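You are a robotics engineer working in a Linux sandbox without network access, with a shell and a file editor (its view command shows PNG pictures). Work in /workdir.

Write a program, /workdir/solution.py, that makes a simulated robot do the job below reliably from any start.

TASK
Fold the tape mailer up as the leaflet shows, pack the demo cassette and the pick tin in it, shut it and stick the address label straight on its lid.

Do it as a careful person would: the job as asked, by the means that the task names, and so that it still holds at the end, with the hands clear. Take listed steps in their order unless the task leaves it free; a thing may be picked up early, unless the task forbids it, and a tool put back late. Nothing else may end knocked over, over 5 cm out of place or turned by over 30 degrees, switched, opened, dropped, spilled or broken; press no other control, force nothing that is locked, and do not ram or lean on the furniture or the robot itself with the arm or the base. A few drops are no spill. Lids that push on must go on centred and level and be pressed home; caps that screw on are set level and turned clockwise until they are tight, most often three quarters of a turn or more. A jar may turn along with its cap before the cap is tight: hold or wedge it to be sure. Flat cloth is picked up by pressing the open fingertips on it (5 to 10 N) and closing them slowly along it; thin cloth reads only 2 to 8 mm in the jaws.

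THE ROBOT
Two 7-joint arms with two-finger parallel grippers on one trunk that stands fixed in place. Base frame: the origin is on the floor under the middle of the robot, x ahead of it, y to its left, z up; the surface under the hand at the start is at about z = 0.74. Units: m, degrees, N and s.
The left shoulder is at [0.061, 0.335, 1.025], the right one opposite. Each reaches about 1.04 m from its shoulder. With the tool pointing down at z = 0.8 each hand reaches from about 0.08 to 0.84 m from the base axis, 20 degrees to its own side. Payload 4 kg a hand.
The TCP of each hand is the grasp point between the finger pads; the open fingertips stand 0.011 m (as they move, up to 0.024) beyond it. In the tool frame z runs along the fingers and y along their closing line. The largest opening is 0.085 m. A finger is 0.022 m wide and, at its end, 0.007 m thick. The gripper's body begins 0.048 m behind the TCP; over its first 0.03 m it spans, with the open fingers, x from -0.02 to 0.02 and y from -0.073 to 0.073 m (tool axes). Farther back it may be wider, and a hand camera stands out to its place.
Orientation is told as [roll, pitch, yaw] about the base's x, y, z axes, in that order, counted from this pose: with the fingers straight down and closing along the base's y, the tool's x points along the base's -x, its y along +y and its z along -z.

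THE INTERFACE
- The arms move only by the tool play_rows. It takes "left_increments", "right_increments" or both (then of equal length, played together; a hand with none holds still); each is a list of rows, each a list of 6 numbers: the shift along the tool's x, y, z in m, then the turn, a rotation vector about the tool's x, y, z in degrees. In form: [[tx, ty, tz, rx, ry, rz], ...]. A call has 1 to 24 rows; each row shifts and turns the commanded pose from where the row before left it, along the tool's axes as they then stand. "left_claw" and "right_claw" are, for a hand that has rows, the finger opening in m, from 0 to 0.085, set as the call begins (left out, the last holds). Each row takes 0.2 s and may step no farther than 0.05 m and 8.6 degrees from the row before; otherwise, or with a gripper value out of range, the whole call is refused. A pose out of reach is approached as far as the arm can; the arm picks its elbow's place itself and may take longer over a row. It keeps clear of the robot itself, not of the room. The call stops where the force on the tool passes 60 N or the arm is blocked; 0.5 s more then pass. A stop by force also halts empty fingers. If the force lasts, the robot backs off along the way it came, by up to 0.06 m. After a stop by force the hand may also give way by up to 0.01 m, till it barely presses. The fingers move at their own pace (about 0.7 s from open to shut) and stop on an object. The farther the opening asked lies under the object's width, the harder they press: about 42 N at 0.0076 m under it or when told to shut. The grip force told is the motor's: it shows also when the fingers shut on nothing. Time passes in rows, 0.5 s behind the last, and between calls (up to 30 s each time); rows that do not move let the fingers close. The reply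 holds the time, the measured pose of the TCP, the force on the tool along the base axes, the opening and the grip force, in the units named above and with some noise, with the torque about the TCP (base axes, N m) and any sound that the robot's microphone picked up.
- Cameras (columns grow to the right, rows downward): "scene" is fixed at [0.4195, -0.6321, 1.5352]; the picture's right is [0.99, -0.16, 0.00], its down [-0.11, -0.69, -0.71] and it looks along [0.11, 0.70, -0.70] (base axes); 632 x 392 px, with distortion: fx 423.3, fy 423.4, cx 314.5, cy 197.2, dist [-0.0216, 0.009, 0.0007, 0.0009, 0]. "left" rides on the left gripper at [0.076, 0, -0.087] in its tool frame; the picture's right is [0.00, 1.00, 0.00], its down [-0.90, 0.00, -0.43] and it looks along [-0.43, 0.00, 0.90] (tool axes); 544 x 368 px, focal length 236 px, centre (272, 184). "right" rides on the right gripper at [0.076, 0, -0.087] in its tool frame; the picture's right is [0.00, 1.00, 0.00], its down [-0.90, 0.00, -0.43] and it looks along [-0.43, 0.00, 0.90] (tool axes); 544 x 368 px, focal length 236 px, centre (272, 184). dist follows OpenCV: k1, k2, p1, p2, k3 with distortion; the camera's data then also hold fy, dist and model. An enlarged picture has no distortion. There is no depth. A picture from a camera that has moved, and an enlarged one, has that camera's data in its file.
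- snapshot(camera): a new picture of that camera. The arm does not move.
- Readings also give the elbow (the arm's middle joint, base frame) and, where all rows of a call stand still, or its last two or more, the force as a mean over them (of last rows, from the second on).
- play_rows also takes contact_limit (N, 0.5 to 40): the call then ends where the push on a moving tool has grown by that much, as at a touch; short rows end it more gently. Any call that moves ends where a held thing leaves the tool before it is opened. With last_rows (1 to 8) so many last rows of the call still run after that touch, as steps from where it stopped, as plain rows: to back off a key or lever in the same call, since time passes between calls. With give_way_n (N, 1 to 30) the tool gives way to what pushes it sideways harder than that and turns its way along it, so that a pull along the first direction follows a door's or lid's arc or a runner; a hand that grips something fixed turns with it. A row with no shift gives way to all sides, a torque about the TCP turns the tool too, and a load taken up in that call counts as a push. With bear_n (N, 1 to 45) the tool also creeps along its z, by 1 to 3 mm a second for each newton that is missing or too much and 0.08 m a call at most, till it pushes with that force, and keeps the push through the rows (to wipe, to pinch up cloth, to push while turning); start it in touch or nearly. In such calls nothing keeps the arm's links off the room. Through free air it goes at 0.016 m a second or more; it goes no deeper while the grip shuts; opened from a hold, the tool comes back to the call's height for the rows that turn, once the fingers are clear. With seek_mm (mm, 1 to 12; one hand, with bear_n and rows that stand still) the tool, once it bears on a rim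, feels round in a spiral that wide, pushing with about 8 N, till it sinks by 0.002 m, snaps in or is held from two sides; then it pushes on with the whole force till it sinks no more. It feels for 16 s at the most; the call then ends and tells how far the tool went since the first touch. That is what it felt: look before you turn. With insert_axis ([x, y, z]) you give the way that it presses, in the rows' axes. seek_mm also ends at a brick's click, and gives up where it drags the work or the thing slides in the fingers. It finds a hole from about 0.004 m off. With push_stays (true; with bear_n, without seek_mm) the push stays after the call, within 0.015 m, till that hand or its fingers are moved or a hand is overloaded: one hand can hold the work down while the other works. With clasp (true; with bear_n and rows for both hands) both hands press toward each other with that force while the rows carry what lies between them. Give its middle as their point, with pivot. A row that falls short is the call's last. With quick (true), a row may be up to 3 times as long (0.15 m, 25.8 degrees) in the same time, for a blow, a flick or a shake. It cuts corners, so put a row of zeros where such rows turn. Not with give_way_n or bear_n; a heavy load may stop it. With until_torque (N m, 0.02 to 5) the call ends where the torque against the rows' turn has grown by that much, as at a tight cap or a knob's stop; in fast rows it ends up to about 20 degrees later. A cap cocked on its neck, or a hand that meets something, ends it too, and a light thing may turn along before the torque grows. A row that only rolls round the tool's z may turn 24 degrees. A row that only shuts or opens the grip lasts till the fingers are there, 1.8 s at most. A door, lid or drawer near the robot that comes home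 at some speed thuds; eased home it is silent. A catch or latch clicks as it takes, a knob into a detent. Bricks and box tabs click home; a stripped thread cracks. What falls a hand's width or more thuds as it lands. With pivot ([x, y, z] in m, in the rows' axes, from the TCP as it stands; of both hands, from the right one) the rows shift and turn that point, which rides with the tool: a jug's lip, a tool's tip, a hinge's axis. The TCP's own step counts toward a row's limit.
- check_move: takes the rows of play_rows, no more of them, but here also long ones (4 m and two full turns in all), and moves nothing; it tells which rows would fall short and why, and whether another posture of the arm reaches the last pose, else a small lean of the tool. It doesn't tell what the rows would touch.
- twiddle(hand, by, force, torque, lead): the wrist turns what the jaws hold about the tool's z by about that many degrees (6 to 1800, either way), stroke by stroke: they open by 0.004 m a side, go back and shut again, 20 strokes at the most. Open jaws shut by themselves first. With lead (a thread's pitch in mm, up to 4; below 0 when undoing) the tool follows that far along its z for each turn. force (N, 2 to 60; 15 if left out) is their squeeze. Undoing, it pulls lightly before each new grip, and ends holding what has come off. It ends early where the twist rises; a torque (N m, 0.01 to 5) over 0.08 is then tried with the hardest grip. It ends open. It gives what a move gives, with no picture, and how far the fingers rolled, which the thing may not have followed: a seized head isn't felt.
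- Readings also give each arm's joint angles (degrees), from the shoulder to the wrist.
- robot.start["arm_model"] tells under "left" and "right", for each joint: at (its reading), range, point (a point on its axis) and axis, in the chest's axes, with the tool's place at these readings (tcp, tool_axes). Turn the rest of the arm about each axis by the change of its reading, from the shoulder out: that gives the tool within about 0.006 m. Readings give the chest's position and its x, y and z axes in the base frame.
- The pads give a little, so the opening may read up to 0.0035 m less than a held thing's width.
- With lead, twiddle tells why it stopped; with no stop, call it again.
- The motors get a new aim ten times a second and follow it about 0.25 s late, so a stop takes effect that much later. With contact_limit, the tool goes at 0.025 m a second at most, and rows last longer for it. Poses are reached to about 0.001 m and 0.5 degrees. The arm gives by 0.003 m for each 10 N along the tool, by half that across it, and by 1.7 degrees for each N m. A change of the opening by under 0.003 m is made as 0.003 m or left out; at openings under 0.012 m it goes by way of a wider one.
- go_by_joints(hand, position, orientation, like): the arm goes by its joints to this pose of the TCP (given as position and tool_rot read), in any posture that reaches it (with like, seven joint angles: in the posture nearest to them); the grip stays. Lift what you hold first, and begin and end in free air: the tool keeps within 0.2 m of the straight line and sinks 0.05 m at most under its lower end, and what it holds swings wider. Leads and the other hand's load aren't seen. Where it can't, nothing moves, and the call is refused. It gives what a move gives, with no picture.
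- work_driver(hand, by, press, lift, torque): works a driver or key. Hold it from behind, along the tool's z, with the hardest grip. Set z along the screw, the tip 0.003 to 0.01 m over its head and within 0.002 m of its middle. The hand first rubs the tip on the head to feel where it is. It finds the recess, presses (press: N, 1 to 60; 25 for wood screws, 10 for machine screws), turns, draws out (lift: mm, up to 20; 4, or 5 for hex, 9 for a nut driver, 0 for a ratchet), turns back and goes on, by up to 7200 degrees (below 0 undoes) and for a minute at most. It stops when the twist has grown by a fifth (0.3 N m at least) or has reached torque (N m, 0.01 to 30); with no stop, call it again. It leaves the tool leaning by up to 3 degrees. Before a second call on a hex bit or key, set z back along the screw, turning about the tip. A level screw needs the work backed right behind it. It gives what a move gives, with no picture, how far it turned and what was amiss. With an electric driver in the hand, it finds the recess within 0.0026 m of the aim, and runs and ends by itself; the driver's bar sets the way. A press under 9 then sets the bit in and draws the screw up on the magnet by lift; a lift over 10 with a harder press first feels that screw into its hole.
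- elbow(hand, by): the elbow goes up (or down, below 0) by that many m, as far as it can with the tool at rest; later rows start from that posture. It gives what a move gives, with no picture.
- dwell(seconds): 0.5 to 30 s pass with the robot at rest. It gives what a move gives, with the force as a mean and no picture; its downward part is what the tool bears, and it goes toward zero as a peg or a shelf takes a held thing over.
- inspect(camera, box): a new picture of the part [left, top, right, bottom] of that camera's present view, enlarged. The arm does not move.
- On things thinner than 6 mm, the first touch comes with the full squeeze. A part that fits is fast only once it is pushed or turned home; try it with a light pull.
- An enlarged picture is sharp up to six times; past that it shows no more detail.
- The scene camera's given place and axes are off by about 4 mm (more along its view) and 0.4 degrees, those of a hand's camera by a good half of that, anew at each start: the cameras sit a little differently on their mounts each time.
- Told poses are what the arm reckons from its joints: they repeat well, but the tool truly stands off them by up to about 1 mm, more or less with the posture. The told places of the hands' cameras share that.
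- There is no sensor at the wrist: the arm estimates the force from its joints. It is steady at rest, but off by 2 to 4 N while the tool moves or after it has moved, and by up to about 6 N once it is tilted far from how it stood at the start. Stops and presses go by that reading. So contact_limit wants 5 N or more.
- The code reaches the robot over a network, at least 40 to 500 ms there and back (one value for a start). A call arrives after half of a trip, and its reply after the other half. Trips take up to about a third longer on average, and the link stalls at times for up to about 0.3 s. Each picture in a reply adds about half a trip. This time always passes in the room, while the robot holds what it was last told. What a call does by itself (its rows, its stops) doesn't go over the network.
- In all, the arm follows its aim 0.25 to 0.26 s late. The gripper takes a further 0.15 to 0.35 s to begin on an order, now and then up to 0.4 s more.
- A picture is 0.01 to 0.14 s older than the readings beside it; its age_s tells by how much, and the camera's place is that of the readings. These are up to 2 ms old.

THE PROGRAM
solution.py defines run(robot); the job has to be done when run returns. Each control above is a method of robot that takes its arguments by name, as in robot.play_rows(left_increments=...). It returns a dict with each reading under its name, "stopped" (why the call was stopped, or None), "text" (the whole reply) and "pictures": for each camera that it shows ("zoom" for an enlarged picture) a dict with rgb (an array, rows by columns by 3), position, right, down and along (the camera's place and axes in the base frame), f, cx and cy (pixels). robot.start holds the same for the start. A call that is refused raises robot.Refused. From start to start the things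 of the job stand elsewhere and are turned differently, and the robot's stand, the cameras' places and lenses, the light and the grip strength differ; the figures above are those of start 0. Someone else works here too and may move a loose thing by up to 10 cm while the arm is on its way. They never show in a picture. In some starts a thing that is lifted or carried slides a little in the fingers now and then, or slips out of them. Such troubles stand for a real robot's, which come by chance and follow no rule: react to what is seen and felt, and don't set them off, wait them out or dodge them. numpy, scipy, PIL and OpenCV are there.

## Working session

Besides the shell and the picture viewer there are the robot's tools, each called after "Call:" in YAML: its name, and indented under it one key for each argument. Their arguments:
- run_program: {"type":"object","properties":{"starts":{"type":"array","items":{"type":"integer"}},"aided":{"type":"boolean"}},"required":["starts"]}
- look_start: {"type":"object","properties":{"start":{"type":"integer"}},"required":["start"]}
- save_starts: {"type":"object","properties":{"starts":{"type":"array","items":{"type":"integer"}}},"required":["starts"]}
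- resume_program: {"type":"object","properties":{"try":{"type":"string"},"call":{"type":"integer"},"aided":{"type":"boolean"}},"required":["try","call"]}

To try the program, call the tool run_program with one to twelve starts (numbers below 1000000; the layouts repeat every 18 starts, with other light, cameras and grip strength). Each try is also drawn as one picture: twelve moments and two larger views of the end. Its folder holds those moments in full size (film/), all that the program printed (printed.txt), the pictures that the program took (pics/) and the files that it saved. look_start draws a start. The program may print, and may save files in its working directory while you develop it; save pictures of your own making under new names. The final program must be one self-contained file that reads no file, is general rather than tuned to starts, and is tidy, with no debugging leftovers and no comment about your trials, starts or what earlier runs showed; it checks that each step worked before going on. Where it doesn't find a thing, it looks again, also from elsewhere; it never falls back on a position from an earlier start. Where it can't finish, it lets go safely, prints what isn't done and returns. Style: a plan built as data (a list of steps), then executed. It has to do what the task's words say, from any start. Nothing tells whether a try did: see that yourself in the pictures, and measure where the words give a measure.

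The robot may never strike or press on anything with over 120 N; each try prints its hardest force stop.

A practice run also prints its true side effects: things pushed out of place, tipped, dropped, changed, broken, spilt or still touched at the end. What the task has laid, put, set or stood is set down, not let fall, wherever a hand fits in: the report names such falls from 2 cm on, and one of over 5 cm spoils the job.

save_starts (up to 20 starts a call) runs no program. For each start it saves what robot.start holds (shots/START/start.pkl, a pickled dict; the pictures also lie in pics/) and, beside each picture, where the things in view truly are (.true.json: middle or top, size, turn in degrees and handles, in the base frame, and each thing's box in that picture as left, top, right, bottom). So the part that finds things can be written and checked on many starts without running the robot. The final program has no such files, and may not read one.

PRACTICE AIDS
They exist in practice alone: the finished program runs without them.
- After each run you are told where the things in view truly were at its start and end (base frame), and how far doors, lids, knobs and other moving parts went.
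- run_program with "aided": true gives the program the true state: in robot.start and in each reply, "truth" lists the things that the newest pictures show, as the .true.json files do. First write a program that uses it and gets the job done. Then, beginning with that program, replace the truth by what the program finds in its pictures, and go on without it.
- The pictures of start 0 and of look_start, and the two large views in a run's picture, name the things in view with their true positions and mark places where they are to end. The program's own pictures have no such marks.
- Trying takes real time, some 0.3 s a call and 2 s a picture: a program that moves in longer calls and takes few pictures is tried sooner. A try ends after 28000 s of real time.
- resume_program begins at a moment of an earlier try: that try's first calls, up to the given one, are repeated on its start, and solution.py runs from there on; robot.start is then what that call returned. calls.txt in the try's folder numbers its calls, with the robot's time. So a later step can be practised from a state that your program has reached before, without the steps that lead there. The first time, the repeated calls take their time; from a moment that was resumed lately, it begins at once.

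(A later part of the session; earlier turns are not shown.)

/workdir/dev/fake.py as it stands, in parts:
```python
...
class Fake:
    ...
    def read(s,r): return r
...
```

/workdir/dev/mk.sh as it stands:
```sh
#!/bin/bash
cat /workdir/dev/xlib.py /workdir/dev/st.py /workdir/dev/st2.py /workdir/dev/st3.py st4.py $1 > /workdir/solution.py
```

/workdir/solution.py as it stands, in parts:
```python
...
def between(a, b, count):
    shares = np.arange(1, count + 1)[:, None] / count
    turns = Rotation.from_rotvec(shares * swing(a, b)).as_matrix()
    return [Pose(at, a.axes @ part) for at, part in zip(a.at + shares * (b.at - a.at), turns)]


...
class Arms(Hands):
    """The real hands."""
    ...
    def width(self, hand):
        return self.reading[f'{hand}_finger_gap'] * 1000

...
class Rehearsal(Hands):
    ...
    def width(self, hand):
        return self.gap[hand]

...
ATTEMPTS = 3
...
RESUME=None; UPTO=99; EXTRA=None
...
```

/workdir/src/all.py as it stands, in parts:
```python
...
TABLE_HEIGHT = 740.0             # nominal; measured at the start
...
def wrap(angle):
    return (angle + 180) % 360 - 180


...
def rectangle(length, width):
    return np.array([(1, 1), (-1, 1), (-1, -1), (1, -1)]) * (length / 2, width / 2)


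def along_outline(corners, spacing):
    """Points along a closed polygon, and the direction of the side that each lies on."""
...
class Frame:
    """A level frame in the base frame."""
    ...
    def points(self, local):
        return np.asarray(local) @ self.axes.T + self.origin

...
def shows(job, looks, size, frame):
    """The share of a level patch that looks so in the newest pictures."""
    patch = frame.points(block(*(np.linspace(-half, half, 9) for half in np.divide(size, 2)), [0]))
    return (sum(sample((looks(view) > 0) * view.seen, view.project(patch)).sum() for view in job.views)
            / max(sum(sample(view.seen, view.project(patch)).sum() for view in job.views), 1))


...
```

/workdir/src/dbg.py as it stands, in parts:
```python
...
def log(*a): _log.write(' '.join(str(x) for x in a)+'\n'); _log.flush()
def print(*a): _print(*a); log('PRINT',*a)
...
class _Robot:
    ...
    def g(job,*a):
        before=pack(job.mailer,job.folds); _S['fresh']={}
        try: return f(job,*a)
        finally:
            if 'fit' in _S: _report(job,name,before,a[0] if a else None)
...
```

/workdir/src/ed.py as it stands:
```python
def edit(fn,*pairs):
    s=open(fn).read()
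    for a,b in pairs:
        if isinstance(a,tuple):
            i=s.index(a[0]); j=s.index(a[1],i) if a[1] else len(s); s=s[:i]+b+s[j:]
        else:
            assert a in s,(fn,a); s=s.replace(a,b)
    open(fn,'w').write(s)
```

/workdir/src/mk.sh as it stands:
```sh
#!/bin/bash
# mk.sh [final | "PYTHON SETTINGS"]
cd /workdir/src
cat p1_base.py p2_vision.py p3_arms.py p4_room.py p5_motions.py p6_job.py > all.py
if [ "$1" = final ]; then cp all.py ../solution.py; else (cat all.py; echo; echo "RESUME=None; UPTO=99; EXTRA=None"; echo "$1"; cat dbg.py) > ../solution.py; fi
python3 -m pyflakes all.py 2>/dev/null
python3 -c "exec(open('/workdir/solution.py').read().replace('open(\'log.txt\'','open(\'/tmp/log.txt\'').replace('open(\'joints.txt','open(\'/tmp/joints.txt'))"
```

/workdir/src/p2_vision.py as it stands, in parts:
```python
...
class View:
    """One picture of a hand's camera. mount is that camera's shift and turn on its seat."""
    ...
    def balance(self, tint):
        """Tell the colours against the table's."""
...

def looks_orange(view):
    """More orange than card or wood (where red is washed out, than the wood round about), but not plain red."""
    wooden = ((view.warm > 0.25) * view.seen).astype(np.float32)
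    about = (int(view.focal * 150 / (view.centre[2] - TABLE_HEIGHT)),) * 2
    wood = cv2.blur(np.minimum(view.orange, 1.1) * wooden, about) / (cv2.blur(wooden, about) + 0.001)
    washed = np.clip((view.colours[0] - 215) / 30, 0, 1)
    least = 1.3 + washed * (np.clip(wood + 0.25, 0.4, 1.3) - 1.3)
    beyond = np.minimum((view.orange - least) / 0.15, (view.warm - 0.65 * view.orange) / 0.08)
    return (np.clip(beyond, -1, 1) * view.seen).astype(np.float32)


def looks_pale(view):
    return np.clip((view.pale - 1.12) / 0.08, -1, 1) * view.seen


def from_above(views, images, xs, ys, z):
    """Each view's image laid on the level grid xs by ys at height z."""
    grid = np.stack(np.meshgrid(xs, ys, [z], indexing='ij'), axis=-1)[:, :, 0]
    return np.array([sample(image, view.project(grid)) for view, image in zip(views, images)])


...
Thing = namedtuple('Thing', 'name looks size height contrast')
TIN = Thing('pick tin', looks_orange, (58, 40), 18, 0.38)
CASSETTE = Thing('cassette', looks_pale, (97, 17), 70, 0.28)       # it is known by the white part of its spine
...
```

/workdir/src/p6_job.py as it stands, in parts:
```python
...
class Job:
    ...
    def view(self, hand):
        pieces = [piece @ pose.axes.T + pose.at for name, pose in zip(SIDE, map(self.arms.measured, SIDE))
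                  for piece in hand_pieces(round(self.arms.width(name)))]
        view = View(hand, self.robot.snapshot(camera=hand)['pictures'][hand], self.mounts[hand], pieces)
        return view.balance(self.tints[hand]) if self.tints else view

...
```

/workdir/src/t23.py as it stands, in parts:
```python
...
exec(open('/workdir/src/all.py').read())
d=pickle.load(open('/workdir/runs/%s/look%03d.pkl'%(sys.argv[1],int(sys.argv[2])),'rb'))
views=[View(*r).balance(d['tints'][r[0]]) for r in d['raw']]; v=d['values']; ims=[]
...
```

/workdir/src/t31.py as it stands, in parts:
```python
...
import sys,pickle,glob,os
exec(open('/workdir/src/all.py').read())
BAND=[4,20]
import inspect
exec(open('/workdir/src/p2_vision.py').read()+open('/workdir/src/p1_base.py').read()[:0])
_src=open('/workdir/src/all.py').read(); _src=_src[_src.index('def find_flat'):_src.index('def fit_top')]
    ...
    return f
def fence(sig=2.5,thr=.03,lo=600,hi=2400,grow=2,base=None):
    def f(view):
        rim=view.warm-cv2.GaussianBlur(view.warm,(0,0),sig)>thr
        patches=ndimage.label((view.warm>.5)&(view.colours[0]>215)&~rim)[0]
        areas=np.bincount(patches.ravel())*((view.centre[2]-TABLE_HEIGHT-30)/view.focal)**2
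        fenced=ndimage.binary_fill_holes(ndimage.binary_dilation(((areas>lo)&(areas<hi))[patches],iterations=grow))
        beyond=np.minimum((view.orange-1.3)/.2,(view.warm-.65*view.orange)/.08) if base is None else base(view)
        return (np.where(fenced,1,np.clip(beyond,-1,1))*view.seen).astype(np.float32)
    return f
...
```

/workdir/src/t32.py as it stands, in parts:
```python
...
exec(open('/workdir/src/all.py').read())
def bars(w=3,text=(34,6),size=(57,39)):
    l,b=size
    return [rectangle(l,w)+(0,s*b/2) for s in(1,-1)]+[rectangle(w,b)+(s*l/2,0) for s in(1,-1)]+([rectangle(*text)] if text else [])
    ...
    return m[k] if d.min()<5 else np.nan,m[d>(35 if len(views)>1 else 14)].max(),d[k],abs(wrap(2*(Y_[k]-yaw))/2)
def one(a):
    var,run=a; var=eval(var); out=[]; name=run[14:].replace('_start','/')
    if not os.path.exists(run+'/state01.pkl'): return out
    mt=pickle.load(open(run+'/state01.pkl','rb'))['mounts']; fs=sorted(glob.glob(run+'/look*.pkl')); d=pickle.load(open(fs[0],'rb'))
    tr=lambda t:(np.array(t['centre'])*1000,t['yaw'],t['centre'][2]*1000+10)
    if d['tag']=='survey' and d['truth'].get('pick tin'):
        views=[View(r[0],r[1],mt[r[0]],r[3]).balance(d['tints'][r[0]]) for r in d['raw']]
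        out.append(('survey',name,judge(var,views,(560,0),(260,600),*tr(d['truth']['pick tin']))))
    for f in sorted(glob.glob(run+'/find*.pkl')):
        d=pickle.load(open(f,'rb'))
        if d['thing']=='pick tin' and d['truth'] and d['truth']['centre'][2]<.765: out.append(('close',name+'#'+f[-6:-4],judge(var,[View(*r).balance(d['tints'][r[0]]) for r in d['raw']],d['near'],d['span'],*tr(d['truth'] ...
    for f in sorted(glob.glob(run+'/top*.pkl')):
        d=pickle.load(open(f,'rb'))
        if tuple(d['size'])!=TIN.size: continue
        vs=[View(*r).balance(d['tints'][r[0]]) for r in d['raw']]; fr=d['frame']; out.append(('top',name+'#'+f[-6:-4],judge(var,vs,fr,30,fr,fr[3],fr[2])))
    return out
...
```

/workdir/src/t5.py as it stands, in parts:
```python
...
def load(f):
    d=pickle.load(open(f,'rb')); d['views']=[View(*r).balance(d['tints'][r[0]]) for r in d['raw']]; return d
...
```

```bash
cd /workdir/src; python3 - <<'E'
s=open('t32.py').read()
i=s.index('def bars'); j=s.index('def one(')
s=s[:i]+'''def rim_scores(views,xs,ys,z,full,step,mode,gate):
    cell=xs[1]-xs[0]
    seen=from_above(views,[v.seen for v in views],xs,ys,z)>.9
    W=from_above(views,[v.warm.astype(np.float32) for v in views],xs,ys,z)
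    G=[np.gradient(ndimage.gaussian_filter(w,step/cell)) for w in W]
    ok=[ndimage.binary_erosion(s,iterations=3) for s in seen]; n=np.maximum(np.sum(ok,0),1)
    gx,gy=(sum(g[k]/np.maximum(np.hypot(*g),full*cell)*o for g,o in zip(G,ok))/n for k in(0,1))
    warm=(W*seen).sum(0)/np.maximum(seen.sum(0),1)
    pts,ways=along_outline(rectangle(*TIN.size),1); out=[]; r=int(38/cell)+1; yaws=np.arange(0,180,4)
    for yaw in yaws:
        A=Frame(0,0,0,yaw).axes[:2,:2]; sides=[]
        for w in np.unique(ways.round(),axis=0):
            p=pts[(ways.round()==w).all(1)]; k=np.zeros((2*r+1,)*2,np.float32); ij=np.round(p@A.T/cell).astype(int)+r; np.add.at(k,tuple(ij.T),1/len(p))
            nin=A@np.array([-w[1],w[0]]); sides.append(cv2.filter2D((gx*nin[0]+gy*nin[1]).astype(np.float32),-1,k))
        sides=np.sort(sides,0); out.append(sides[:mode].mean(0))
    m=np.max(out,0); m=np.where(ndimage.uniform_filter(warm,int(24/cell))>gate,m,0)
    return m,yaws[np.argmax(out,0)]
def judge(var,views,near,span,c,yaw,z):
    cell,*rest=var
    xs,ys=(np.arange(a-40,b+40,cell) for a,b in zip(np.subtract(near[:2],span),np.add(near[:2],span)))
    d=np.hypot(*np.meshgrid(xs-c[0],ys-c[1],indexing='ij'))
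    m,Y_=rim_scores(views,xs,ys,z,*rest); k=np.unravel_index(np.where(d<14,m,-9).argmax(),m.shape)
    return m[k] if d.min()<5 else np.nan,m[d>(35 if len(views)>1 else 14)].max(),d[k],abs(wrap(2*(Y_[k]-yaw))/2)
'''+s[j:]
open('t32.py','w').write(s)
E
time python3 t32.py '102_*,097_start63,094_start46,094_start55,097_start103,089_start42' '2,.02,1.5,4,.6' '2,.02,1.5,2,.6' '3,.015,2,2,.6'
```

```text
== 2,.02,1.5,4,.6
survey 097/63:0.58/0.72 102/182:0.59/0.72 102/162:0.61/0.71 102/131:0.62/0.71 102/115:0.69/0.73 | med 0.72/0.63 maxfalse 0.72 err 8.6 3.0
close 102/115#27:0.75/0.75 102/131#26:0.78/0.77 102/134#27:0.84/0.78 102/182#25:0.86/0.76 094/46#29:0.94/0.82 | med 0.91/0.73 maxfalse 0.78 err 5.7 2.0
top 089/42#29:0.52/0.84 102/129#25:0.74/0.92 102/182#26:0.97/0.83 102/134#28:0.96/0.81 102/129#29:0.93/0.76 | med 0.96/0.70 maxfalse 0.83 err 6.3 3.2
== 2,.02,1.5,2,.6
survey 097/63:0.42/0.58 102/182:0.43/0.55 102/162:0.46/0.54 102/131:0.50/0.54 102/115:0.54/0.57 | med 0.65/0.43 maxfalse 0.58 err 7.3 4.0
close 102/131#26:0.62/0.63 102/115#27:0.60/0.58 102/134#27:0.75/0.68 102/182#25:0.80/0.61 102/138#32:0.89/0.69 | med 0.90/0.58 maxfalse 0.69 err 5.7 2.0
top 089/42#29:0.43/0.69 102/129#25:0.69/0.90 102/182#26:0.95/0.77 102/129#29:0.90/0.66 102/129#34:0.88/0.61 | med 0.95/0.56 maxfalse 0.69 err 6.3 3.3
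== 3,.015,2,2,.6
survey 097/63:0.49/0.64 102/162:0.49/0.57 102/182:0.49/0.55 102/138:0.62/0.66 102/131:0.58/0.55 | med 0.65/0.45 maxfalse 0.64 err 9.8 8.0
close 102/131#26:0.60/0.65 102/182#25:0.59/0.64 102/134#27:0.78/0.70 102/129#31:0.75/0.63 102/138#32:0.84/0.68 | med 0.90/0.61 maxfalse 0.68 err 7.9 4.0
top 089/42#29:0.42/0.86 102/129#25:0.67/0.88 102/129#34:0.84/0.67 102/182#26:0.94/0.76 102/129#27:0.93/0.71 | med 0.94/0.63 maxfalse 0.76 err 5.4 3.2
real	1m15.177s
user	2m16.465s
sys	0m3.224s
```

```bash
cd /workdir/src; python3 - <<'E'
s=open('t31.py').read()
s=s.replace("def fence(","""def both(sig=20,soft=.1,margin=.05,lo=225,w=.5,pc=40):
    def f(view):
        washed=np.clip((view.colours[0]-lo+10)/20,0,1)
        wood=view.warm[(washed>.5)&(view.warm>.25)]
        level_=np.percentile(wood,pc) if wood.size else 1
        sc=view.focal/(view.centre[2]-TABLE_HEIGHT)
        about=cv2.GaussianBlur(np.maximum(view.warm,level_).astype(np.float32),(0,0),sc*sig)
        a=np.clip((view.orange-1.3)/.2,-1,1); b=np.clip((view.warm-about-margin)/soft,-1,1)
        beyond=np.maximum(a,washed*b+(1-washed)*a) if w else washed*b+(1-washed)*a
        return (np.clip(np.minimum(beyond,(view.warm-.65*view.orange)/.08),-1,1)*view.seen).astype(np.float32)
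    return f
def fence(""",1)
open('t31.py','w').write(s)
E
time python3 t31.py '102_*,097_start63,094_start46,094_start55,097_start103,089_start42' 'both(30,.1,.08)' 'both(30,.1,.08,225,0)' 'both(50,.1,.12,225,0)' 'both(30,.06,.06,225,0)' 'both(30,.1,.08,240,0)' | grep -v "^top" | cut -c1-170
```

```text
== both(30,.1,.08)
survey margin 097/63:0.35/0.32 102/138:0.64/0.37 102/162:0.63/0.33 102/115:0.56/0.26
   true contrast 097/63:0.29 102/139:0.38 102/129:0.40 094/46:0.41 | false 089/42:0.31 094/55:0.24 102/131:0.22
   err 102/134:5.6 094/46:3.4 094/55:2.7 yaw 1.3
close margin 097/63#25:0.67/0.62 102/138#33:0.48/0.37 102/138#27:0.48/0.37 102/138#30:0.49/0.36
   true contrast 102/138#27:0.24 102/138#30:0.24 102/138#33:0.25 102/131#26:0.37 | false 097/63#25:0.38 102/115#30:0.37 102/138#33:0.37
   err 102/138#27:11.1 102/138#30:10.7 102/138#33:10.0 yaw 3.0
== both(30,.1,.08,225,0)
survey margin 097/63:0.35/0.32 102/138:0.64/0.38 102/162:0.62/0.33 102/115:0.56/0.26
   true contrast 097/63:0.29 102/139:0.38 102/129:0.38 094/46:0.41 | false 089/42:0.31 094/55:0.24 102/131:0.22
   err 102/134:5.6 094/46:3.3 094/55:2.7 yaw 1.2
close margin 097/63#25:0.67/0.62 102/138#33:0.48/0.37 102/138#27:0.48/0.37 102/138#30:0.49/0.36
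   true contrast 102/138#27:0.24 102/138#30:0.24 102/138#33:0.25 102/131#26:0.37 | false 097/63#25:0.38 102/115#30:0.37 102/138#33:0.37
   err 102/138#27:11.1 102/138#30:10.7 102/138#33:10.0 yaw 3.0
== both(50,.1,.12,225,0)
survey margin 097/63:0.35/0.36 102/138:0.64/0.40 102/115:0.57/0.26 102/162:0.68/0.32
   true contrast 097/63:0.29 102/139:0.38 102/129:0.38 094/46:0.41 | false 089/42:0.31 102/162:0.30 102/131:0.25
   err 102/134:3.7 094/46:3.4 094/55:2.8 yaw 1.3
close margin 097/63#25:0.60/0.61 102/138#33:0.45/0.38 102/138#27:0.45/0.37 102/138#30:0.46/0.36
   true contrast 102/138#30:0.23 102/138#27:0.24 102/138#33:0.24 102/131#26:0.28 | false 102/115#30:0.39 102/138#33:0.37 102/138#27:0.37
   err 102/138#27:11.6 102/131#26:11.4 102/138#30:11.2 yaw 85.4
== both(30,.06,.06,225,0)
survey margin 097/63:0.35/0.34 102/138:0.64/0.38 102/162:0.66/0.34 102/115:0.59/0.26
   true contrast 097/63:0.27 102/139:0.38 102/129:0.38 094/46:0.42 | false 089/42:0.31 094/55:0.25 102/131:0.24
   err 102/134:4.4 094/46:3.3 094/55:2.7 yaw 1.4
close margin 097/63#25:0.65/0.64 102/138#27:0.46/0.39 102/138#33:0.47/0.39 102/138#30:0.47/0.37
   true contrast 102/138#30:0.21 102/138#27:0.24 102/138#33:0.25 102/131#26:0.28 | false 102/115#30:0.41 102/138#33:0.39 102/138#27:0.39
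   err 102/138#27:11.4 102/138#33:11.0 102/138#30:9.4 yaw 14.7
== both(30,.1,.08,240,0)
survey margin 097/63:0.32/0.27 102/115:0.49/0.26 102/138:0.62/0.32 102/162:0.64/0.30
   true contrast 097/63:0.27 102/139:0.38 102/129:0.39 094/46:0.40 | false 089/42:0.31 102/131:0.23 094/55:0.21
   err 102/134:8.4 102/188:2.9 094/46:2.9 yaw 1.5
close margin 097/63#25:0.68/0.61 102/138#33:0.52/0.31 102/138#27:0.53/0.31 102/138#30:0.53/0.29
   true contrast 102/138#33:0.39 102/138#27:0.41 102/131#26:0.44 102/138#30:0.46 | false 097/63#25:0.33 097/63#24:0.31 102/138#32:0.27
   err 102/138#29:5.6 102/138#26:4.1 097/63#25:4.0 yaw 2.0
real	0m53.396s
user	1m38.639s
sys	0m1.703s
```

```bash
cd /workdir/src; time python3 t31.py '102_*,097_start63,094_start46,094_start55,097_start103,089_start42' 'both(30,.1,.08,245,0)' 'both(20,.1,.05,240,0)' 'both(30,.15,.05,240,0)'  'both(30,.1,.08,240,1)' 'both(30,.1,.08,240,0,25)' | cut -c1-170
```

```text
== both(30,.1,.08,245,0)
survey margin 097/63:0.31/0.22 102/115:0.46/0.26 102/138:0.60/0.27 102/129:0.63/0.26
   true contrast 097/63:0.26 094/46:0.38 102/139:0.38 102/115:0.39 | false 089/42:0.31 102/131:0.21 094/55:0.19
   err 102/134:8.4 094/46:3.0 102/188:2.9 yaw 1.3
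close margin 097/63#25:0.67/0.60 102/138#33:0.52/0.29 102/138#27:0.53/0.30 102/138#30:0.53/0.27
   true contrast 102/138#33:0.40 102/138#27:0.42 102/131#26:0.43 102/138#30:0.45 | false 097/63#25:0.32 097/63#24:0.32 102/188#27:0.28
   err 102/138#29:5.7 097/63#25:4.5 102/138#26:4.2 yaw 1.3
top 102/129#25:0.06/8.8 102/129#27:0.60/4.2 094/46#30:0.68/5.0 089/42#31:0.79/2.5 089/42#29:0.79/30.4 102/129#29:0.79/3.0
== both(20,.1,.05,240,0)
survey margin 097/63:0.31/0.26 102/115:0.46/0.26 102/162:0.58/0.30 102/138:0.59/0.30
   true contrast 097/63:0.27 102/139:0.38 102/129:0.38 094/46:0.39 | false 089/42:0.31 102/131:0.22 094/55:0.20
   err 102/134:8.5 094/46:3.0 102/129:3.0 yaw 1.5
close margin 097/63#25:0.69/0.57 102/138#33:0.44/0.31 102/138#30:0.44/0.31 102/138#27:0.45/0.31
   true contrast 102/138#33:0.38 102/138#27:0.40 102/138#30:0.43 102/138#29:0.46 | false 097/63#25:0.36 097/63#24:0.30 102/115#30:0.28
   err 102/138#29:5.7 102/138#33:4.1 102/138#27:4.1 yaw 2.0
top 102/129#25:0.32/19.9 102/129#27:0.60/4.1 094/46#30:0.65/1.4 102/129#29:0.76/3.3 089/42#29:0.79/30.4 089/42#31:0.79/2.5
== both(30,.15,.05,240,0)
survey margin 097/63:0.31/0.28 102/115:0.51/0.26 102/138:0.61/0.32 102/162:0.64/0.30
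   true contrast 097/63:0.25 094/46:0.38 102/139:0.38 102/129:0.39 | false 089/42:0.31 094/55:0.23 102/131:0.22
   err 102/134:6.6 102/188:2.8 094/55:2.7 yaw 1.5
close margin 097/63#25:0.66/0.61 102/138#33:0.48/0.31 102/138#27:0.50/0.32 102/138#30:0.49/0.30
   true contrast 102/138#33:0.35 102/138#27:0.38 102/131#26:0.38 102/138#30:0.42 | false 097/63#25:0.33 097/63#24:0.31 102/138#32:0.26
   err 102/138#29:5.5 097/63#25:4.1 102/138#32:3.8 yaw 1.4
top 102/129#25:0.32/20.3 102/129#27:0.60/4.2 094/46#30:0.69/5.0 089/42#29:0.79/30.4 089/42#31:0.79/2.5 102/129#29:0.79/3.0
== both(30,.1,.08,240,1)
survey margin 097/63:0.32/0.27 102/115:0.49/0.26 102/138:0.62/0.31 102/162:0.65/0.30
   true contrast 097/63:0.27 102/139:0.38 094/46:0.40 102/129:0.40 | false 089/42:0.31 102/131:0.23 094/55:0.21
   err 102/134:8.4 094/46:2.9 094/55:2.7 yaw 1.2
close margin 097/63#25:0.68/0.61 102/138#33:0.52/0.31 102/138#27:0.53/0.31 102/138#30:0.53/0.29
   true contrast 102/138#33:0.39 102/138#27:0.41 102/131#26:0.44 102/138#30:0.46 | false 097/63#25:0.33 097/63#24:0.31 102/188#27:0.28
   err 102/138#29:5.6 102/138#26:4.1 097/63#25:4.0 yaw 1.0
top 102/129#25:0.06/10.2 102/129#27:0.61/4.1 094/46#30:0.68/5.0 102/129#29:0.79/3.0 089/42#29:0.79/30.4 089/42#31:0.79/2.5
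== both(30,.1,.08,240,0,25)
survey margin 097/63:0.29/0.30 102/115:0.51/0.26 102/138:0.61/0.32 102/162:0.64/0.30
   true contrast 097/63:0.23 102/139:0.38 102/129:0.39 094/46:0.40 | false 089/42:0.31 094/55:0.25 102/131:0.23
   err 102/134:6.2 094/55:2.6 094/46:2.6 yaw 1.3
close margin 097/63#25:0.68/0.62 102/138#33:0.47/0.33 102/138#27:0.49/0.33 102/138#30:0.49/0.32
   true contrast 102/138#33:0.34 102/138#27:0.37 102/131#26:0.38 102/138#30:0.40 | false 097/63#25:0.33 097/63#24:0.31 102/138#32:0.31
   err 102/138#29:5.7 097/63#25:4.0 102/138#32:4.0 yaw 1.8
top 102/129#25:0.32/20.3 102/129#27:0.60/4.1 094/46#30:0.69/5.0 089/42#29:0.79/30.4 089/42#31:0.79/2.5 102/123#26:0.82/2.7
real	0m53.191s
user	1m37.283s
sys	0m1.528s
```

```bash
cd /workdir/src; cat > /tmp/e.py <<'E'
from ed import edit
edit('p2_vision.py',
(('def looks_orange(view):','def looks_pale'),'''def looks_orange(view):
    """More orange than card or wood, but not plain red. Where red is washed out: warmer than the wood round about."""
    washed = np.clip((view.colours[0] - 235) / 20, 0, 1)
    wood = view.warm[(washed > 0.5) & (view.warm > 0.25)]
    about = cv2.GaussianBlur(np.maximum(view.warm, np.median(wood) if wood.size else 1), (0, 0),
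                             30 * view.focal / (view.centre[2] - TABLE_HEIGHT))
    orange, warmer = np.clip([(view.orange - 1.3) / 0.2, (view.warm - about - 0.08) / 0.1], -1, 1)
    return np.clip((view.warm - 0.65 * view.orange) / 0.08, -1, orange + washed * (warmer - orange)) * view.seen


'''),
("(58, 40), 18, 0.38)","(58, 40), 18, 0.35)"))
E
PYTHONPATH=. python3 /tmp/e.py; ./mk.sh "UPTO=99"; python3 t31.py '102_*,097_*,094_*,089_*' 'looks_orange' | cut -c1-170; cat > t33.py <<'E'
# is_inside shares after packing
import sys,pickle,glob,re
exec(open('/workdir/src/all.py').read())
for run in sorted(glob.glob('/workdir/runs/102_*')+glob.glob('/workdir/runs/097_*')):
    step=None; o=run[18:]
    for l in open(run+'/log.txt'):
        if l.startswith('STEP'): step=int(l.split()[1])
        m=re.match(r'  look#(\d+)',l)
        if m and step in(8,9,10):
            d=pickle.load(open(run+'/look%03d.pkl'%int(m[1]),'rb')); job=type('J',(),{})(); job.views=[View(*r).balance(d['tints'][r[0]]) for r in d['raw']]; fr=Frame(*d['values'][:4])
            T=Frame(*fr.points((0,2,38)),fr.yaw); C=Frame(*fr.points((0,8,20)),fr.yaw)
            o+=' |%d c%.2f t%.2f w%.2f'%(step,shows(job,lambda v:-v.card,(70,40),C),shows(job,looks_orange,(40,40),T),shows(job,looks_like_card,(40,40),T))
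    print(o.replace('0.','.'))
E
python3 t33.py | cut -c1-200
```

```text
== looks_orange
survey margin 097/63:0.33/0.21 102/115:0.45/0.26 097/84:0.63/0.29 102/138:0.60/0.26
   true contrast 097/63:0.28 094/46:0.38 102/139:0.38 089/39:0.38 | false 089/42:0.31 094/60:0.25 089/43:0.23
   err 102/134:8.4 097/80:3.7 094/66:3.5 yaw 1.9
close margin 097/63#25:0.67/0.59 102/138#33:0.53/0.26 102/138#27:0.54/0.26 102/138#32:0.49/0.21
   true contrast 102/138#33:0.43 102/138#27:0.45 102/131#26:0.46 097/77#26:0.46 | false 097/63#25:0.31 097/63#24:0.30 102/188#27:0.28
   err 102/138#29:5.6 097/63#25:4.5 102/138#27:4.2 yaw 1.3
top 102/129#27:0.60/4.2 102/129#25:0.63/31.5 094/46#30:0.65/1.6 097/64#28:0.70/3.2 097/77#27:0.75/2.5 102/129#29:0.77/3.2
start100 |8 c.00 t.00 w1.00 |8 c.00 t.00 w1.00 |9 c.00 t.00 w1.00 |9 c.92 t.00 w.08 |10 c.35 t.90 w.94
start103 |8 c.00 t.00 w1.00 |9 c.00 t.00 w1.00 |9 c.98 t.00 w.02 |10 c.38 t.90 w.93
start63 |8 c.00 t.00 w1.00 |9 c1.00 t.00 w.00 |10 c.40 t.79 w.92
start64 |8 c.00 t.00 w1.00 |8 c.00 t.00 w1.00 |9 c.00 t.00 w1.00 |9 c.99 t.00 w.01 |10 c.37 t.89 w.94
start69 |8 c.00 t.00 w1.00 |9 c.97 t.00 w.03 |10 c.36 t.90 w.95
start71 |8 c.00 t.00 w1.00 |8 c.00 t.00 w1.00 |9 c.00 t.00 w1.00 |9 c.93 t.00 w.06 |10 c.31 t.72 w.95
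start72 |8 c.00 t.00 w1.00 |9 c1.00 t.00 w.00 |10 c.37 t.90 w.94
start77 |8 c.00 t.00 w1.00 |8 c.00 t.07 w1.00 |9 c.85 t.00 w.14 |10 c.28 t.89 w.95
start78 |8 c.00 t.00 w1.00 |8 c.00 t.00 w1.00 |9 c.00 t.00 w1.00 |9 c1.00 t.00 w.00 |10 c.33 t.89 w.96
start80 |8 c.00 t.00 w1.00 |8 c.00 t.00 w1.00 |9 c.00 t.00 w1.00 |9 c.98 t.00 w.02 |10 c.34 t.66 w.95
start84 |8 c.00 t.00 w1.00 |9 c.00 t.00 w1.00 |9 c.94 t.00 w.03 |10 c.33 t.90 w.95
start85 |8 c.00 t.00 w1.00 |9 c.00 t.00 w1.00 |9 c.99 t.00 w.00 |10 c.38 t.87 w.92
start115 |8 c.00 t.00 w1.00 |9 c1.00 t.00 w.00 |10 c.42 t.80 w.89 |10 c.41 t.84 w.91
start123 |8 c.00 t.00 w1.00 |9 c.92 t.00 w.06 |10 c.30 t.91 w.97
start129 |8 c.00 t.00 w1.00 |9 c.95 t.00 w.04 |10 c.95 t.00 w.03 |10 c.20 t.90 w.99
start131 |8 c.00 t.00 w1.00 |9 c.99 t.00 w.00 |10 c1.00 t.00 w.00 |10 c.38 t.65 w.93
start134 |8 c.00 t.00 w1.00 |8 c.00 t.00 w1.00 |9 c.00 t.00 w1.00 |9 c1.00 t.00 w.00 |10 c.41 t.85 w.91
start138 |8 c.00 t.00 w1.00 |9 c.00 t.00 w1.00 |9 c.99 t.00 w.00 |10 c.99 t.00 w.00 |10 c.99 t.00 w.01 |10 c.99 t.00 w.00
start139 |8 c.00 t.00 w1.00 |9 c.00 t.00 w1.00 |9 c.90 t.00 w.09 |10 c.33 t.90 w.95
start154 |8 c.00 t.00 w1.00 |8 c.00 t.00 w1.00 |9 c.00 t.01 w1.00 |9 c.93 t.00 w.07 |10 c.35 t.85 w.93
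start162 |8 c.00 t.00 w1.00 |9 c1.00 t.00 w.00 |10 c.35 t.90 w.96
start180 |8 c.00 t.00 w1.00 |9 c.98 t.00 w.01 |10 c.37 t.90 w.94
start182 |8 c.00 t.00 w1.00 |9 c1.00 t.00 w.00 |10 c.39 t.88 w.92
start188 |8 c.00 t.00 w1.00 |8 c.00 t.00 w1.00 |9 c.00 t.00 w1.00 |9 c.98 t.00 w.01 |10 c.35 t.68 w.96
```

```bash
cd /workdir; python3 - <<'E'
import glob,re,collections
cnt=collections.Counter(); ev=[]
for f in sorted(glob.glob('runs/*/log.txt')):
    step=None
    for l in open(f):
        if l.startswith('STEP'):
            step=' '.join(l.split()[2:-3]); cnt[step]+=1
        elif step and re.match('pack|stick',step) and ('held thing' in l or l.startswith('PRINT') and 'The mailer is' not in l and 'practice' not in l): ev.append((f.split('/')[1],step[:14],l.strip()[:75]))
print({k:v for k,v in cnt.items() if re.match('pack|stick',k)})
for e in ev[-22:]: print(*e)
E
grep -h "width left" runs/102_*/log.txt runs/097_*/log.txt | awk '{print $3}' | sort -n | uniq -c | awk '$2>13{printf "%s:%s ",$2,$1}'
```

```text
{'pack the cassette': 51, 'pack the pick tin': 48, 'stick the label on': 43}
084_start49 stick the labe PRINT stick the label on: out of reach, approached as far as the arm can: r
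084_start49 stick the labe PRINT Gave up (out of reach, approached as far as the arm can: row 1 (row 1
089_start39 pack the casse PRINT pack the cassette: the cassette does not stay in its place
089_start39 pack the casse PRINT pack the cassette: the cassette does not stay in its place
089_start39 pack the casse PRINT pack the cassette: the cassette does not stay in its place
089_start39 pack the casse PRINT Gave up (it did not work in 3 attempts). Not done: pack the cassette;
089_start40 pack the casse PRINT pack the cassette: the cassette does not stay in its place
089_start40 pack the casse PRINT pack the cassette: the cassette does not stay in its place
089_start40 pack the casse PRINT pack the cassette: the cassette does not stay in its place
089_start40 pack the casse PRINT Gave up (it did not work in 3 attempts). Not done: pack the cassette;
089_start42 pack the pick  PRINT pack the pick tin: the left jaws read 45.4 mm
089_start42 pack the pick  PRINT pack the pick tin: the left jaws read 45.4 mm
089_start42 pack the pick  PRINT pack the pick tin: the left jaws read 45.4 mm
089_start42 pack the pick  PRINT Gave up (it did not work in 3 attempts). Not done: pack the pick tin;
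094_start59 stick the labe TEXT 431 stopped in row 8 (right hand): the held thing left the tool; the c
102_start115 pack the pick  PRINT pack the pick tin: the pick tin was not found
102_start129 pack the pick  TEXT 310 stopped in row 7 (left hand): the held thing left the tool; the co
102_start129 pack the pick  PRINT pack the pick tin: the left jaws read 0.0 mm
102_start138 pack the pick  PRINT pack the pick tin: the pick tin was not found
102_start138 pack the pick  PRINT pack the pick tin: the pick tin was not found
102_start138 pack the pick  PRINT pack the pick tin: the pick tin was not found
102_start138 pack the pick  PRINT Gave up (it did not work in 3 attempts). Not done: pack the pick tin;
16.6:6 16.7:9 16.8:24 16.9:5 17.0:3 17.1:3 17.2:12 17.3:10 39.9:15 40.0:42 40.1:9 45.6:1 46.0:1 58.0:3 58.4:1 
```

```bash
cd /workdir
cd src; ./mk.sh "UPTO=99"; grep -n "def looks_orange" -A 9 all.py; grep -n "^STEP \(9\|10\|11\) " ../runs/102_start{138,123,180,162}/log.txt
```

```text
338:def looks_orange(view):
339-    """More orange than card or wood, but not plain red. Where red is washed out: warmer than the wood round about."""
340-    washed = np.clip((view.colours[0] - 235) / 20, 0, 1)
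341-    wood = view.warm[(washed > 0.5) & (view.warm > 0.25)]
342-    about = cv2.GaussianBlur(np.maximum(view.warm, np.median(wood) if wood.size else 1), (0, 0),
343-                             30 * view.focal / (view.centre[2] - TABLE_HEIGHT))
344-    orange, warmer = np.clip([(view.orange - 1.3) / 0.2, (view.warm - about - 0.08) / 0.1], -1, 1)
345-    return np.clip((view.warm - 0.65 * view.orange) / 0.08, -1, orange + washed * (warmer - orange)) * view.seen
346-
347-
../runs/102_start138/log.txt:104:STEP 9 pack the cassette call 279 t=488/1373
../runs/102_start138/log.txt:116:STEP 10 pack the pick tin call 310 t=539/1508
../runs/102_start123/log.txt:100:STEP 9 pack the cassette call 276 t=477/1241
../runs/102_start123/log.txt:108:STEP 10 pack the pick tin call 294 t=507/1323
../runs/102_start123/log.txt:117:STEP 11 turn the left wing in call 311 t=532/1380
../runs/102_start180/log.txt:97:STEP 9 pack the cassette call 263 t=426/1164
../runs/102_start180/log.txt:105:STEP 10 pack the pick tin call 281 t=453/1244
../runs/102_start180/log.txt:114:STEP 11 turn the left wing in call 298 t=478/1306
../runs/102_start162/log.txt:99:STEP 9 pack the cassette call 271 t=472/1269
../runs/102_start162/log.txt:107:STEP 10 pack the pick tin call 289 t=502/1341
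../runs/102_start162/log.txt:116:STEP 11 turn the left wing in call 306 t=530/1408
```

```bash
cd /workdir/src; ./mk.sh "RESUME=('102_start138',10)"
```

```text
(no output)
```

Call:
resume_program:
  try: "102_start138"
  call: 310
  aided: true

```text
start 138: the program ran to its end; ended at 788 s after 159 calls; force stops 0; side effects: none; picture: runs/103_start138/film.png
truly, at the start (base frame, m): tape mailer middle [0.462, 0.031, 0.741], turned -149.0 degrees; demo cassette middle [0.48, 0.243, 0.786], turned 166.0 degrees; tape mailer inside top [0.464, 0.027, 0.743], turned -149.0 degrees; pick tin middle [0.496, 0.311, 0.76], turned 166.0 degrees; address label middle [0.378, -0.294, 0.816], turned -87.0 degrees; order board middle [0.487, 0.273, 0.751], turned 166.0 degrees; red synthesizer lead middle [0.646, 0.465, 0.75]; tape mailer left front ear middle [0.51, 0.147, 0.741], turned to -0.0 degrees (shut 90.0, open 0.0); tape mailer left inner wall middle [0.609, 0.119, 0.741], turned to -0.0 degrees (shut 90.0, open 0.0); tape mailer left wall top middle [0.583, 0.104, 0.741], turned to -0.0 degrees (shut 90.0, open 0.0); yellow synthesizer lead middle [0.647, 0.523, 0.75]; tape mailer left outer wall middle [0.557, 0.088, 0.741], turned to -0.0 degrees (shut 90.0, open 0.0); tape mailer right lid wing middle [0.462, -0.147, 0.741], turned to 0.0 degrees (shut 90.0, open 0.0); tape mailer right back ear middle [0.414, -0.086, 0.741], turned to 0.0 degrees (shut 90.0, open 0.0); small lead board middle [0.67, 0.523, 0.744], turned -90.0 degrees; label feeder middle [0.433, -0.291, 0.777], turned -87.0 degrees
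truly, at the end (base frame, m): address label middle [0.555, -0.041, 0.796], turned -81.0 degrees; tape mailer right wall top middle [0.545, 0.02, 0.796], turned to 92.3 degrees (shut 90.0, open 0.0); tape mailer left wall top middle [0.57, -0.139, 0.796], turned to 91.0 degrees (shut 90.0, open 0.0); tape mailer right lid wing middle [0.545, 0.012, 0.774], turned to 88.9 degrees (shut 90.0, open 0.0); tape mailer right outer wall middle [0.544, 0.023, 0.769], turned to 89.5 degrees (shut 90.0, open 0.0); tape mailer left lid wing middle [0.567, -0.131, 0.774], turned to 88.9 degrees (shut 90.0, open 0.0); tape mailer left outer wall middle [0.57, -0.142, 0.769], turned to 89.5 degrees (shut 90.0, open 0.0); tape mailer right inner wall middle [0.546, 0.016, 0.77], turned to 87.0 degrees (shut 90.0, open 0.0); tape mailer left inner wall middle [0.569, -0.135, 0.77], turned to 88.3 degrees (shut 90.0, open 0.0); tape mailer lid middle [0.557, -0.059, 0.794], turned to 91.5 degrees (shut 90.0, open 0.0); label feeder middle [0.433, -0.291, 0.777], turned -87.0 degrees; tape mailer back wall middle [0.51, -0.067, 0.769], turned to 91.3 degrees (shut 90.0, open 0.0); tape mailer tuck flap middle [0.603, -0.052, 0.768], turned to 88.0 degrees (shut 90.0, open 0.0); tape mailer front wall middle [0.606, -0.052, 0.769], turned to 89.2 degrees (shut 90.0, open 0.0); order board middle [0.487, 0.273, 0.751], turned 166.0 degrees; mailer leaflet middle [0.841, -0.063, 0.873], turned -99.0 degrees
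truly, parts that move: tape mailer left front ear turns from 90 (shut) to 0 (open) degrees: -0 at the start, -27.2 to 157.2 on the way, 89.4 at the end; tape mailer left inner wall turns from 90 (shut) to 0 (open) degrees: -0 at the start, -0 to 136.9 on the way, 88.3 at the end; tape mailer left wall top turns from 90 (shut) to 0 (open) degrees: -0 at the start, -0 to 93.9 on the way, 91 at the end; tape mailer left outer wall turns from 90 (shut) to 0 (open) degrees: -0 at the start, -0.3 to 90.5 on the way, 89.5 at the end; tape mailer right lid wing turns from 90 (shut) to 0 (open) degrees: 0 at the start, 0 to 147.8 on the way, 88.9 at the end; tape mailer right back ear turns from 90 (shut) to 0 (open) degrees: 0 at the start, -24.6 to 152.2 on the way, 89.4 at the end; tape mailer front wall turns from 90 (shut) to 0 (open) degrees: 0 at the start, 0 to 146.1 on the way, 89.2 at the end; tape mailer tuck flap turns from 90 (shut) to 0 (open) degrees: -0 at the start, -0 to 115.1 on the way, 88 at the end
The mailer is folded, packed, shut and labelled.
```

```bash
cd /workdir/src; cat > x6.py <<'E'
# practice only: let the cassette go once while it is carried
ATTEMPTS_=ATTEMPTS
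_follow=Arms.follow; _D={'done':False}
def _fw(s,paths,gaps,step):
    fr=sys._getframe(); names=[]
    while fr: names.append(fr.f_code.co_name); fr=fr.f_back
    if not _D['done'] and 'left' in s.gripping and 14<s.width('left')<20 and len(paths.get('left',()))==3:
        where=DROP[RESUME[0]]; p=paths['left']
        if where[0]==('carry' if 'lay_cassette' in names else 'lift'):
            _D['done']=True; a=s.aim['left']; b=p[0] if where[0]=='carry' else p[2]
            _follow(s,{'left':[between(a,b,10)[where[1]]]},{},step); log('  DROP at',s.aim['left'].at); _follow(s,{'left':[s.aim['left']]*2},{'left':40},step); return _follow(s,paths,{'left':0},step)
    return _follow(s,paths,gaps,step)
Arms.follow=_fw
E
./mk.sh "$(cat x6.py)
DROP={'102_start123':('lift',5),'102_start180':('lift',9),'102_start162':('carry',7)}; RESUME=[(k,9) for k in DROP]; UPTO=9"; grep -n "^import pickle" ../solution.py
```

```text
1848:import pickle, time, traceback, sys
```

Call:
resume_program:
  try: "102_start123"
  call: 276
  aided: true

```text
start 123: the program ran to its end; ended at 531 s after 34 calls; force stops 0; side effects: none; picture: runs/104_start123/film.png
truly, at the start (base frame, m): tape mailer middle [0.524, 0.007, 0.741], turned -16.0 degrees; demo cassette middle [0.5, 0.369, 0.786], turned 5.0 degrees; tape mailer inside top [0.525, 0.011, 0.743], turned -16.0 degrees; pick tin middle [0.505, 0.299, 0.76], turned 5.0 degrees; address label middle [0.479, -0.347, 0.816], turned -90.0 degrees; order board middle [0.502, 0.339, 0.751], turned 5.0 degrees; tape mailer front wall middle [0.503, -0.066, 0.741], turned to 0.0 degrees (shut 90.0, open 0.0); tape mailer right front ear middle [0.6, -0.093, 0.741], turned to -0.0 degrees (shut 90.0,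 open 0.0); tape mailer tuck flap middle [0.586, 0.221, 0.741], turned to -0.0 degrees (shut 90.0, open 0.0); tape mailer left lid wing middle [0.478, 0.179, 0.741], turned to 0.0 degrees (shut 90.0, open 0.0); tape mailer right outer wall middle [0.631, -0.024, 0.741], turned to -0.0 degrees (shut 90.0, open 0.0); tape mailer left front ear middle [0.406, -0.037, 0.741], turned to -0.0 degrees (shut 90.0, open 0.0); label feeder middle [0.534, -0.347, 0.777], turned -90.0 degrees; tape mailer right wall top middle [0.66, -0.032, 0.741], turned to -0.0 degrees (shut 90.0, open 0.0); tape mailer lid middle [0.566, 0.153, 0.741], turned to -0.0 degrees (shut 90.0, open 0.0); tape mailer right inner wall middle [0.689, -0.041, 0.741], turned to -0.0 degrees (shut 90.0, open 0.0)
truly, at the end (base frame, m): tape mailer middle [0.452, 0.037, 0.741], turned 92.0 degrees; demo cassette middle [0.441, 0.043, 0.751], turned -88.0 degrees; tape mailer inside top [0.448, 0.037, 0.743], turned 92.0 degrees; pick tin middle [0.505, 0.299, 0.76], turned 5.0 degrees; address label middle [0.479, -0.347, 0.816], turned -90.0 degrees; tape mailer right lid wing middle [0.398, 0.128, 0.844], turned to 1.2 degrees (shut 90.0, open 0.0); tape mailer left lid wing middle [0.403, -0.056, 0.844], turned to 1.2 degrees (shut 90.0, open 0.0); tape mailer tuck flap middle [0.405, 0.036, 0.914], turned to 18.9 degrees (shut 90.0, open 0.0); tape mailer right wall top middle [0.449, 0.118, 0.796], turned to 91.6 degrees (shut 90.0, open 0.0); tape mailer left wall top middle [0.454, -0.043, 0.796], turned to 93.1 degrees (shut 90.0, open 0.0); tape mailer lid middle [0.4, 0.036, 0.844], turned to -1.4 degrees (shut 90.0, open 0.0); tape mailer right outer wall middle [0.449, 0.121, 0.769], turned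 to 89.5 degrees (shut 90.0, open 0.0); tape mailer left outer wall middle [0.454, -0.046, 0.769], turned to 89.5 degrees (shut 90.0, open 0.0); tape mailer right inner wall middle [0.449, 0.114, 0.77], turned to 87.7 degrees (shut 90.0, open 0.0); tape mailer left inner wall middle [0.454, -0.039, 0.769], turned to 86.2 degrees (shut 90.0, open 0.0); tape mailer right front ear middle [0.477, 0.118, 0.768], turned to 89.4 degrees (shut 90.0, open 0.0)
truly, parts that move: tape mailer front wall turns from 90 (shut) to 0 (open) degrees: 0 at the start, 0 to 145.4 on the way, 89.4 at the end; tape mailer right front ear turns from 90 (shut) to 0 (open) degrees: -0 at the start, -25.3 to 151.5 on the way, 89.4 at the end; tape mailer tuck flap turns from 90 (shut) to 0 (open) degrees: -0 at the start, -0 to 79.3 on the way, 18.9 at the end; tape mailer left lid wing turns from 90 (shut) to 0 (open) degrees: 0 at the start, 0 to 1.3 on the way, 1.2 at the end; tape mailer right outer wall turns from 90 (shut) to 0 (open) degrees: -0 at the start, -0.2 to 90.6 on the way, 89.5 at the end; tape mailer left front ear turns from 90 (shut) to 0 (open) degrees: -0 at the start, -25.3 to 157.3 on the way, 89.4 at the end; tape mailer right wall top turns from 90 (shut) to 0 (open) degrees: -0 at the start, -0.1 to 94.7 on the way, 91.6 at the end; tape mailer lid turns from 90 (shut) to 0 (open) degrees: -0 at the start, -4 to 4.4 on the way, -1.4 at the end
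pack the cassette: the left jaws read 0.0 mm
Gave up (practice stop). Not done: pack the pick tin; turn the left wing in; turn the right wing in; bend the tuck flap; shut the lid; stick the label on
```

```bash
cd /workdir/src; ./mk.sh "$(cat x6.py)
DROP={'102_start123':('carry',4)}; RESUME=('102_start123',9); UPTO=9"
```

```text
(no output)
```

Call:
resume_program:
  try: "102_start123"
  call: 276
  aided: true

```text
start 123: the program ran to its end; ended at 529 s after 39 calls; force stops 0; side effects: post tape on the floor; post tape was dropped, not set down; picture: runs/105_start123/film.png
truly, at the start (base frame, m): tape mailer middle [0.524, 0.007, 0.741], turned -16.0 degrees; demo cassette middle [0.5, 0.369, 0.786], turned 5.0 degrees; tape mailer inside top [0.525, 0.011, 0.743], turned -16.0 degrees; pick tin middle [0.505, 0.299, 0.76], turned 5.0 degrees; address label middle [0.479, -0.347, 0.816], turned -90.0 degrees; order board middle [0.502, 0.339, 0.751], turned 5.0 degrees; tape mailer front wall middle [0.503, -0.066, 0.741], turned to 0.0 degrees (shut 90.0, open 0.0); tape mailer right front ear middle [0.6, -0.093, 0.741], turned to -0.0 degrees (shut 90.0, open 0.0); tape mailer tuck flap middle [0.586, 0.221, 0.741], turned to -0.0 degrees (shut 90.0, open 0.0); tape mailer left lid wing middle [0.478, 0.179, 0.741], turned to 0.0 degrees (shut 90.0, open 0.0); tape mailer right outer wall middle [0.631, -0.024, 0.741], turned to -0.0 degrees (shut 90.0, open 0.0); tape mailer left front ear middle [0.406, -0.037, 0.741], turned to -0.0 degrees (shut 90.0, open 0.0); label feeder middle [0.534, -0.347, 0.777], turned -90.0 degrees; tape mailer right wall top middle [0.66, -0.032, 0.741], turned to -0.0 degrees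 (shut 90.0, open 0.0); tape mailer lid middle [0.566, 0.153, 0.741], turned to -0.0 degrees (shut 90.0, open 0.0); tape mailer right inner wall middle [0.689, -0.041, 0.741], turned to -0.0 degrees (shut 90.0, open 0.0)
truly, at the end (base frame, m): tape mailer middle [0.452, 0.037, 0.741], turned 92.0 degrees; demo cassette middle [-0.015, 0.403, 0.008], turned -160.0 degrees; tape mailer inside top [0.448, 0.037, 0.743], turned 92.0 degrees; pick tin middle [0.505, 0.298, 0.76], turned 4.0 degrees; address label middle [0.479, -0.347, 0.816], turned -90.0 degrees; tape mailer left lid wing middle [0.403, -0.056, 0.844], turned to 1.2 degrees (shut 90.0, open 0.0); tape mailer right lid wing middle [0.398, 0.128, 0.844], turned to 1.2 degrees (shut 90.0, open 0.0); tape mailer tuck flap middle [0.405, 0.036, 0.914], turned to 18.9 degrees (shut 90.0, open 0.0); tape mailer left wall top middle [0.455, -0.043, 0.796], turned to 93.1 degrees (shut 90.0, open 0.0); tape mailer right wall top middle [0.45, 0.117, 0.796], turned to 91.6 degrees (shut 90.0, open 0.0); tape mailer lid middle [0.4, 0.036, 0.844], turned to -1.4 degrees (shut 90.0, open 0.0); tape mailer left outer wall middle [0.455, -0.046, 0.769], turned to 89.5 degrees (shut 90.0, open 0.0); tape mailer right outer wall middle [0.45, 0.121, 0.769], turned to 89.5 degrees (shut 90.0, open 0.0); tape mailer left inner wall middle [0.454, -0.039, 0.769], turned to 86.2 degrees (shut 90.0, open 0.0); tape mailer right inner wall middle [0.45, 0.114, 0.77], turned to 87.7 degrees (shut 90.0, open 0.0); tape mailer left front ear middle [0.483, -0.042, 0.768], turned to 89.4 degrees (shut 90.0, open 0.0)
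truly, parts that move: tape mailer front wall turns from 90 (shut) to 0 (open) degrees: 0 at the start, 0 to 89.4 on the way, 89.4 at the end; tape mailer right front ear turns from 90 (shut) to 0 (open) degrees: -0 at the start, -0 to 89.4 on the way, 89.4 at the end; tape mailer tuck flap turns from 90 (shut) to 0 (open) degrees: -0 at the start, -0 to 18.9 on the way, 18.9 at the end; tape mailer left lid wing turns from 90 (shut) to 0 (open) degrees: 0 at the start, 0 to 1.2 on the way, 1.2 at the end; tape mailer right outer wall turns from 90 (shut) to 0 (open) degrees: -0 at the start, -0 to 89.5 on the way, 89.5 at the end; tape mailer left front ear turns from 90 (shut) to 0 (open) degrees: -0 at the start, -0 to 89.4 on the way, 89.4 at the end; tape mailer right wall top turns from 90 (shut) to 0 (open) degrees: -0 at the start, -0 to 91.6 on the way, 91.6 at the end; tape mailer lid turns from 90 (shut) to 0 (open) degrees: -0 at the start, -1.4 to -0 on the way, -1.4 at the end
pack the cassette: the left jaws read 0.0 mm
pack the cassette: the cassette was not found
pack the cassette: the cassette was not found
Gave up (it did not work in 3 attempts). Not done: pack the cassette; pack the pick tin; turn the left wing in; turn the right wing in; bend the tuck flap; shut the lid; stick the label on
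```

```bash
cd /workdir; cut -c1-150 runs/105_start123/log.txt | head -30; ls runs/105_start123/
```

```text
STEP 9 pack the cassette call 276 t=478/1
  find#23 cassette 0.83 [504.5 369.  820.7] 5 err [ 4.4 -0.3 -0.3] -0.4
   width left 16.8
   width left 16.8
  play c285 cost 0.03
  DROP at [505.7 289.8 943.9]
   TEXT 287 heard: thud, thud, thud
   width left 0.0
PRINT pack the cassette: the left jaws read 0.0 mm
  look#24 c293 q0.82 (452 38 92) err [1.2 0.2] -0.1 front=87/? back=89/? LfrontE=84/89 LbackE=84/89 Linner=91/88 Rtop=90/93 Rinner=91/86
  shows 0.00
  find#25 cassette 0.03 [548.4 236.2 809.7] 100 err [-259.6 -527.1  792.7] 79.7
  find#26 cassette 0.01 [694.8 122.1 809.7] 98 err [-374.4 -665.2  792.7] 77.8
PRINT pack the cassette: the cassette was not found
  look#27 c304 q0.85 (452 38 92) err [1.5 0.3] -0.1 front=87/? back=89/? LfrontE=84/89 Linner=91/88 Rtop=90/93 Rinner=91/86
  shows 0.00
  find#28 cassette 0.02 [547.4 249.2 809.7] 99 err [-238.3 -532.1  792.7] 78.8
  find#29 cassette 0.01 [694.3 122.8 809.7] 98 err [-376.1 -663.5  792.7] 78.0
PRINT pack the cassette: the cassette was not found
  look#30 c315 q0.82 (452 39 92) err [1.6 0.3] -0.1 front=87/? back=89/? Linner=91/88 RfrontE=81/89 Rtop=90/93 Rinner=91/86
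  shows 0.00
PRINT Gave up (it did not work in 3 attempts). Not done: pack the cassette; pack the pick tin; turn the left wing in; turn the right wing in; bend the
END call 315 real 107
calls.txt
film
film.png
find023.pkl
find025.pkl
find026.pkl
find028.pkl
find029.pkl
joints.txt
log.txt
look024.pkl
look027.pkl
look030.pkl
pics
printed.txt
solution.py
state09.pkl
```

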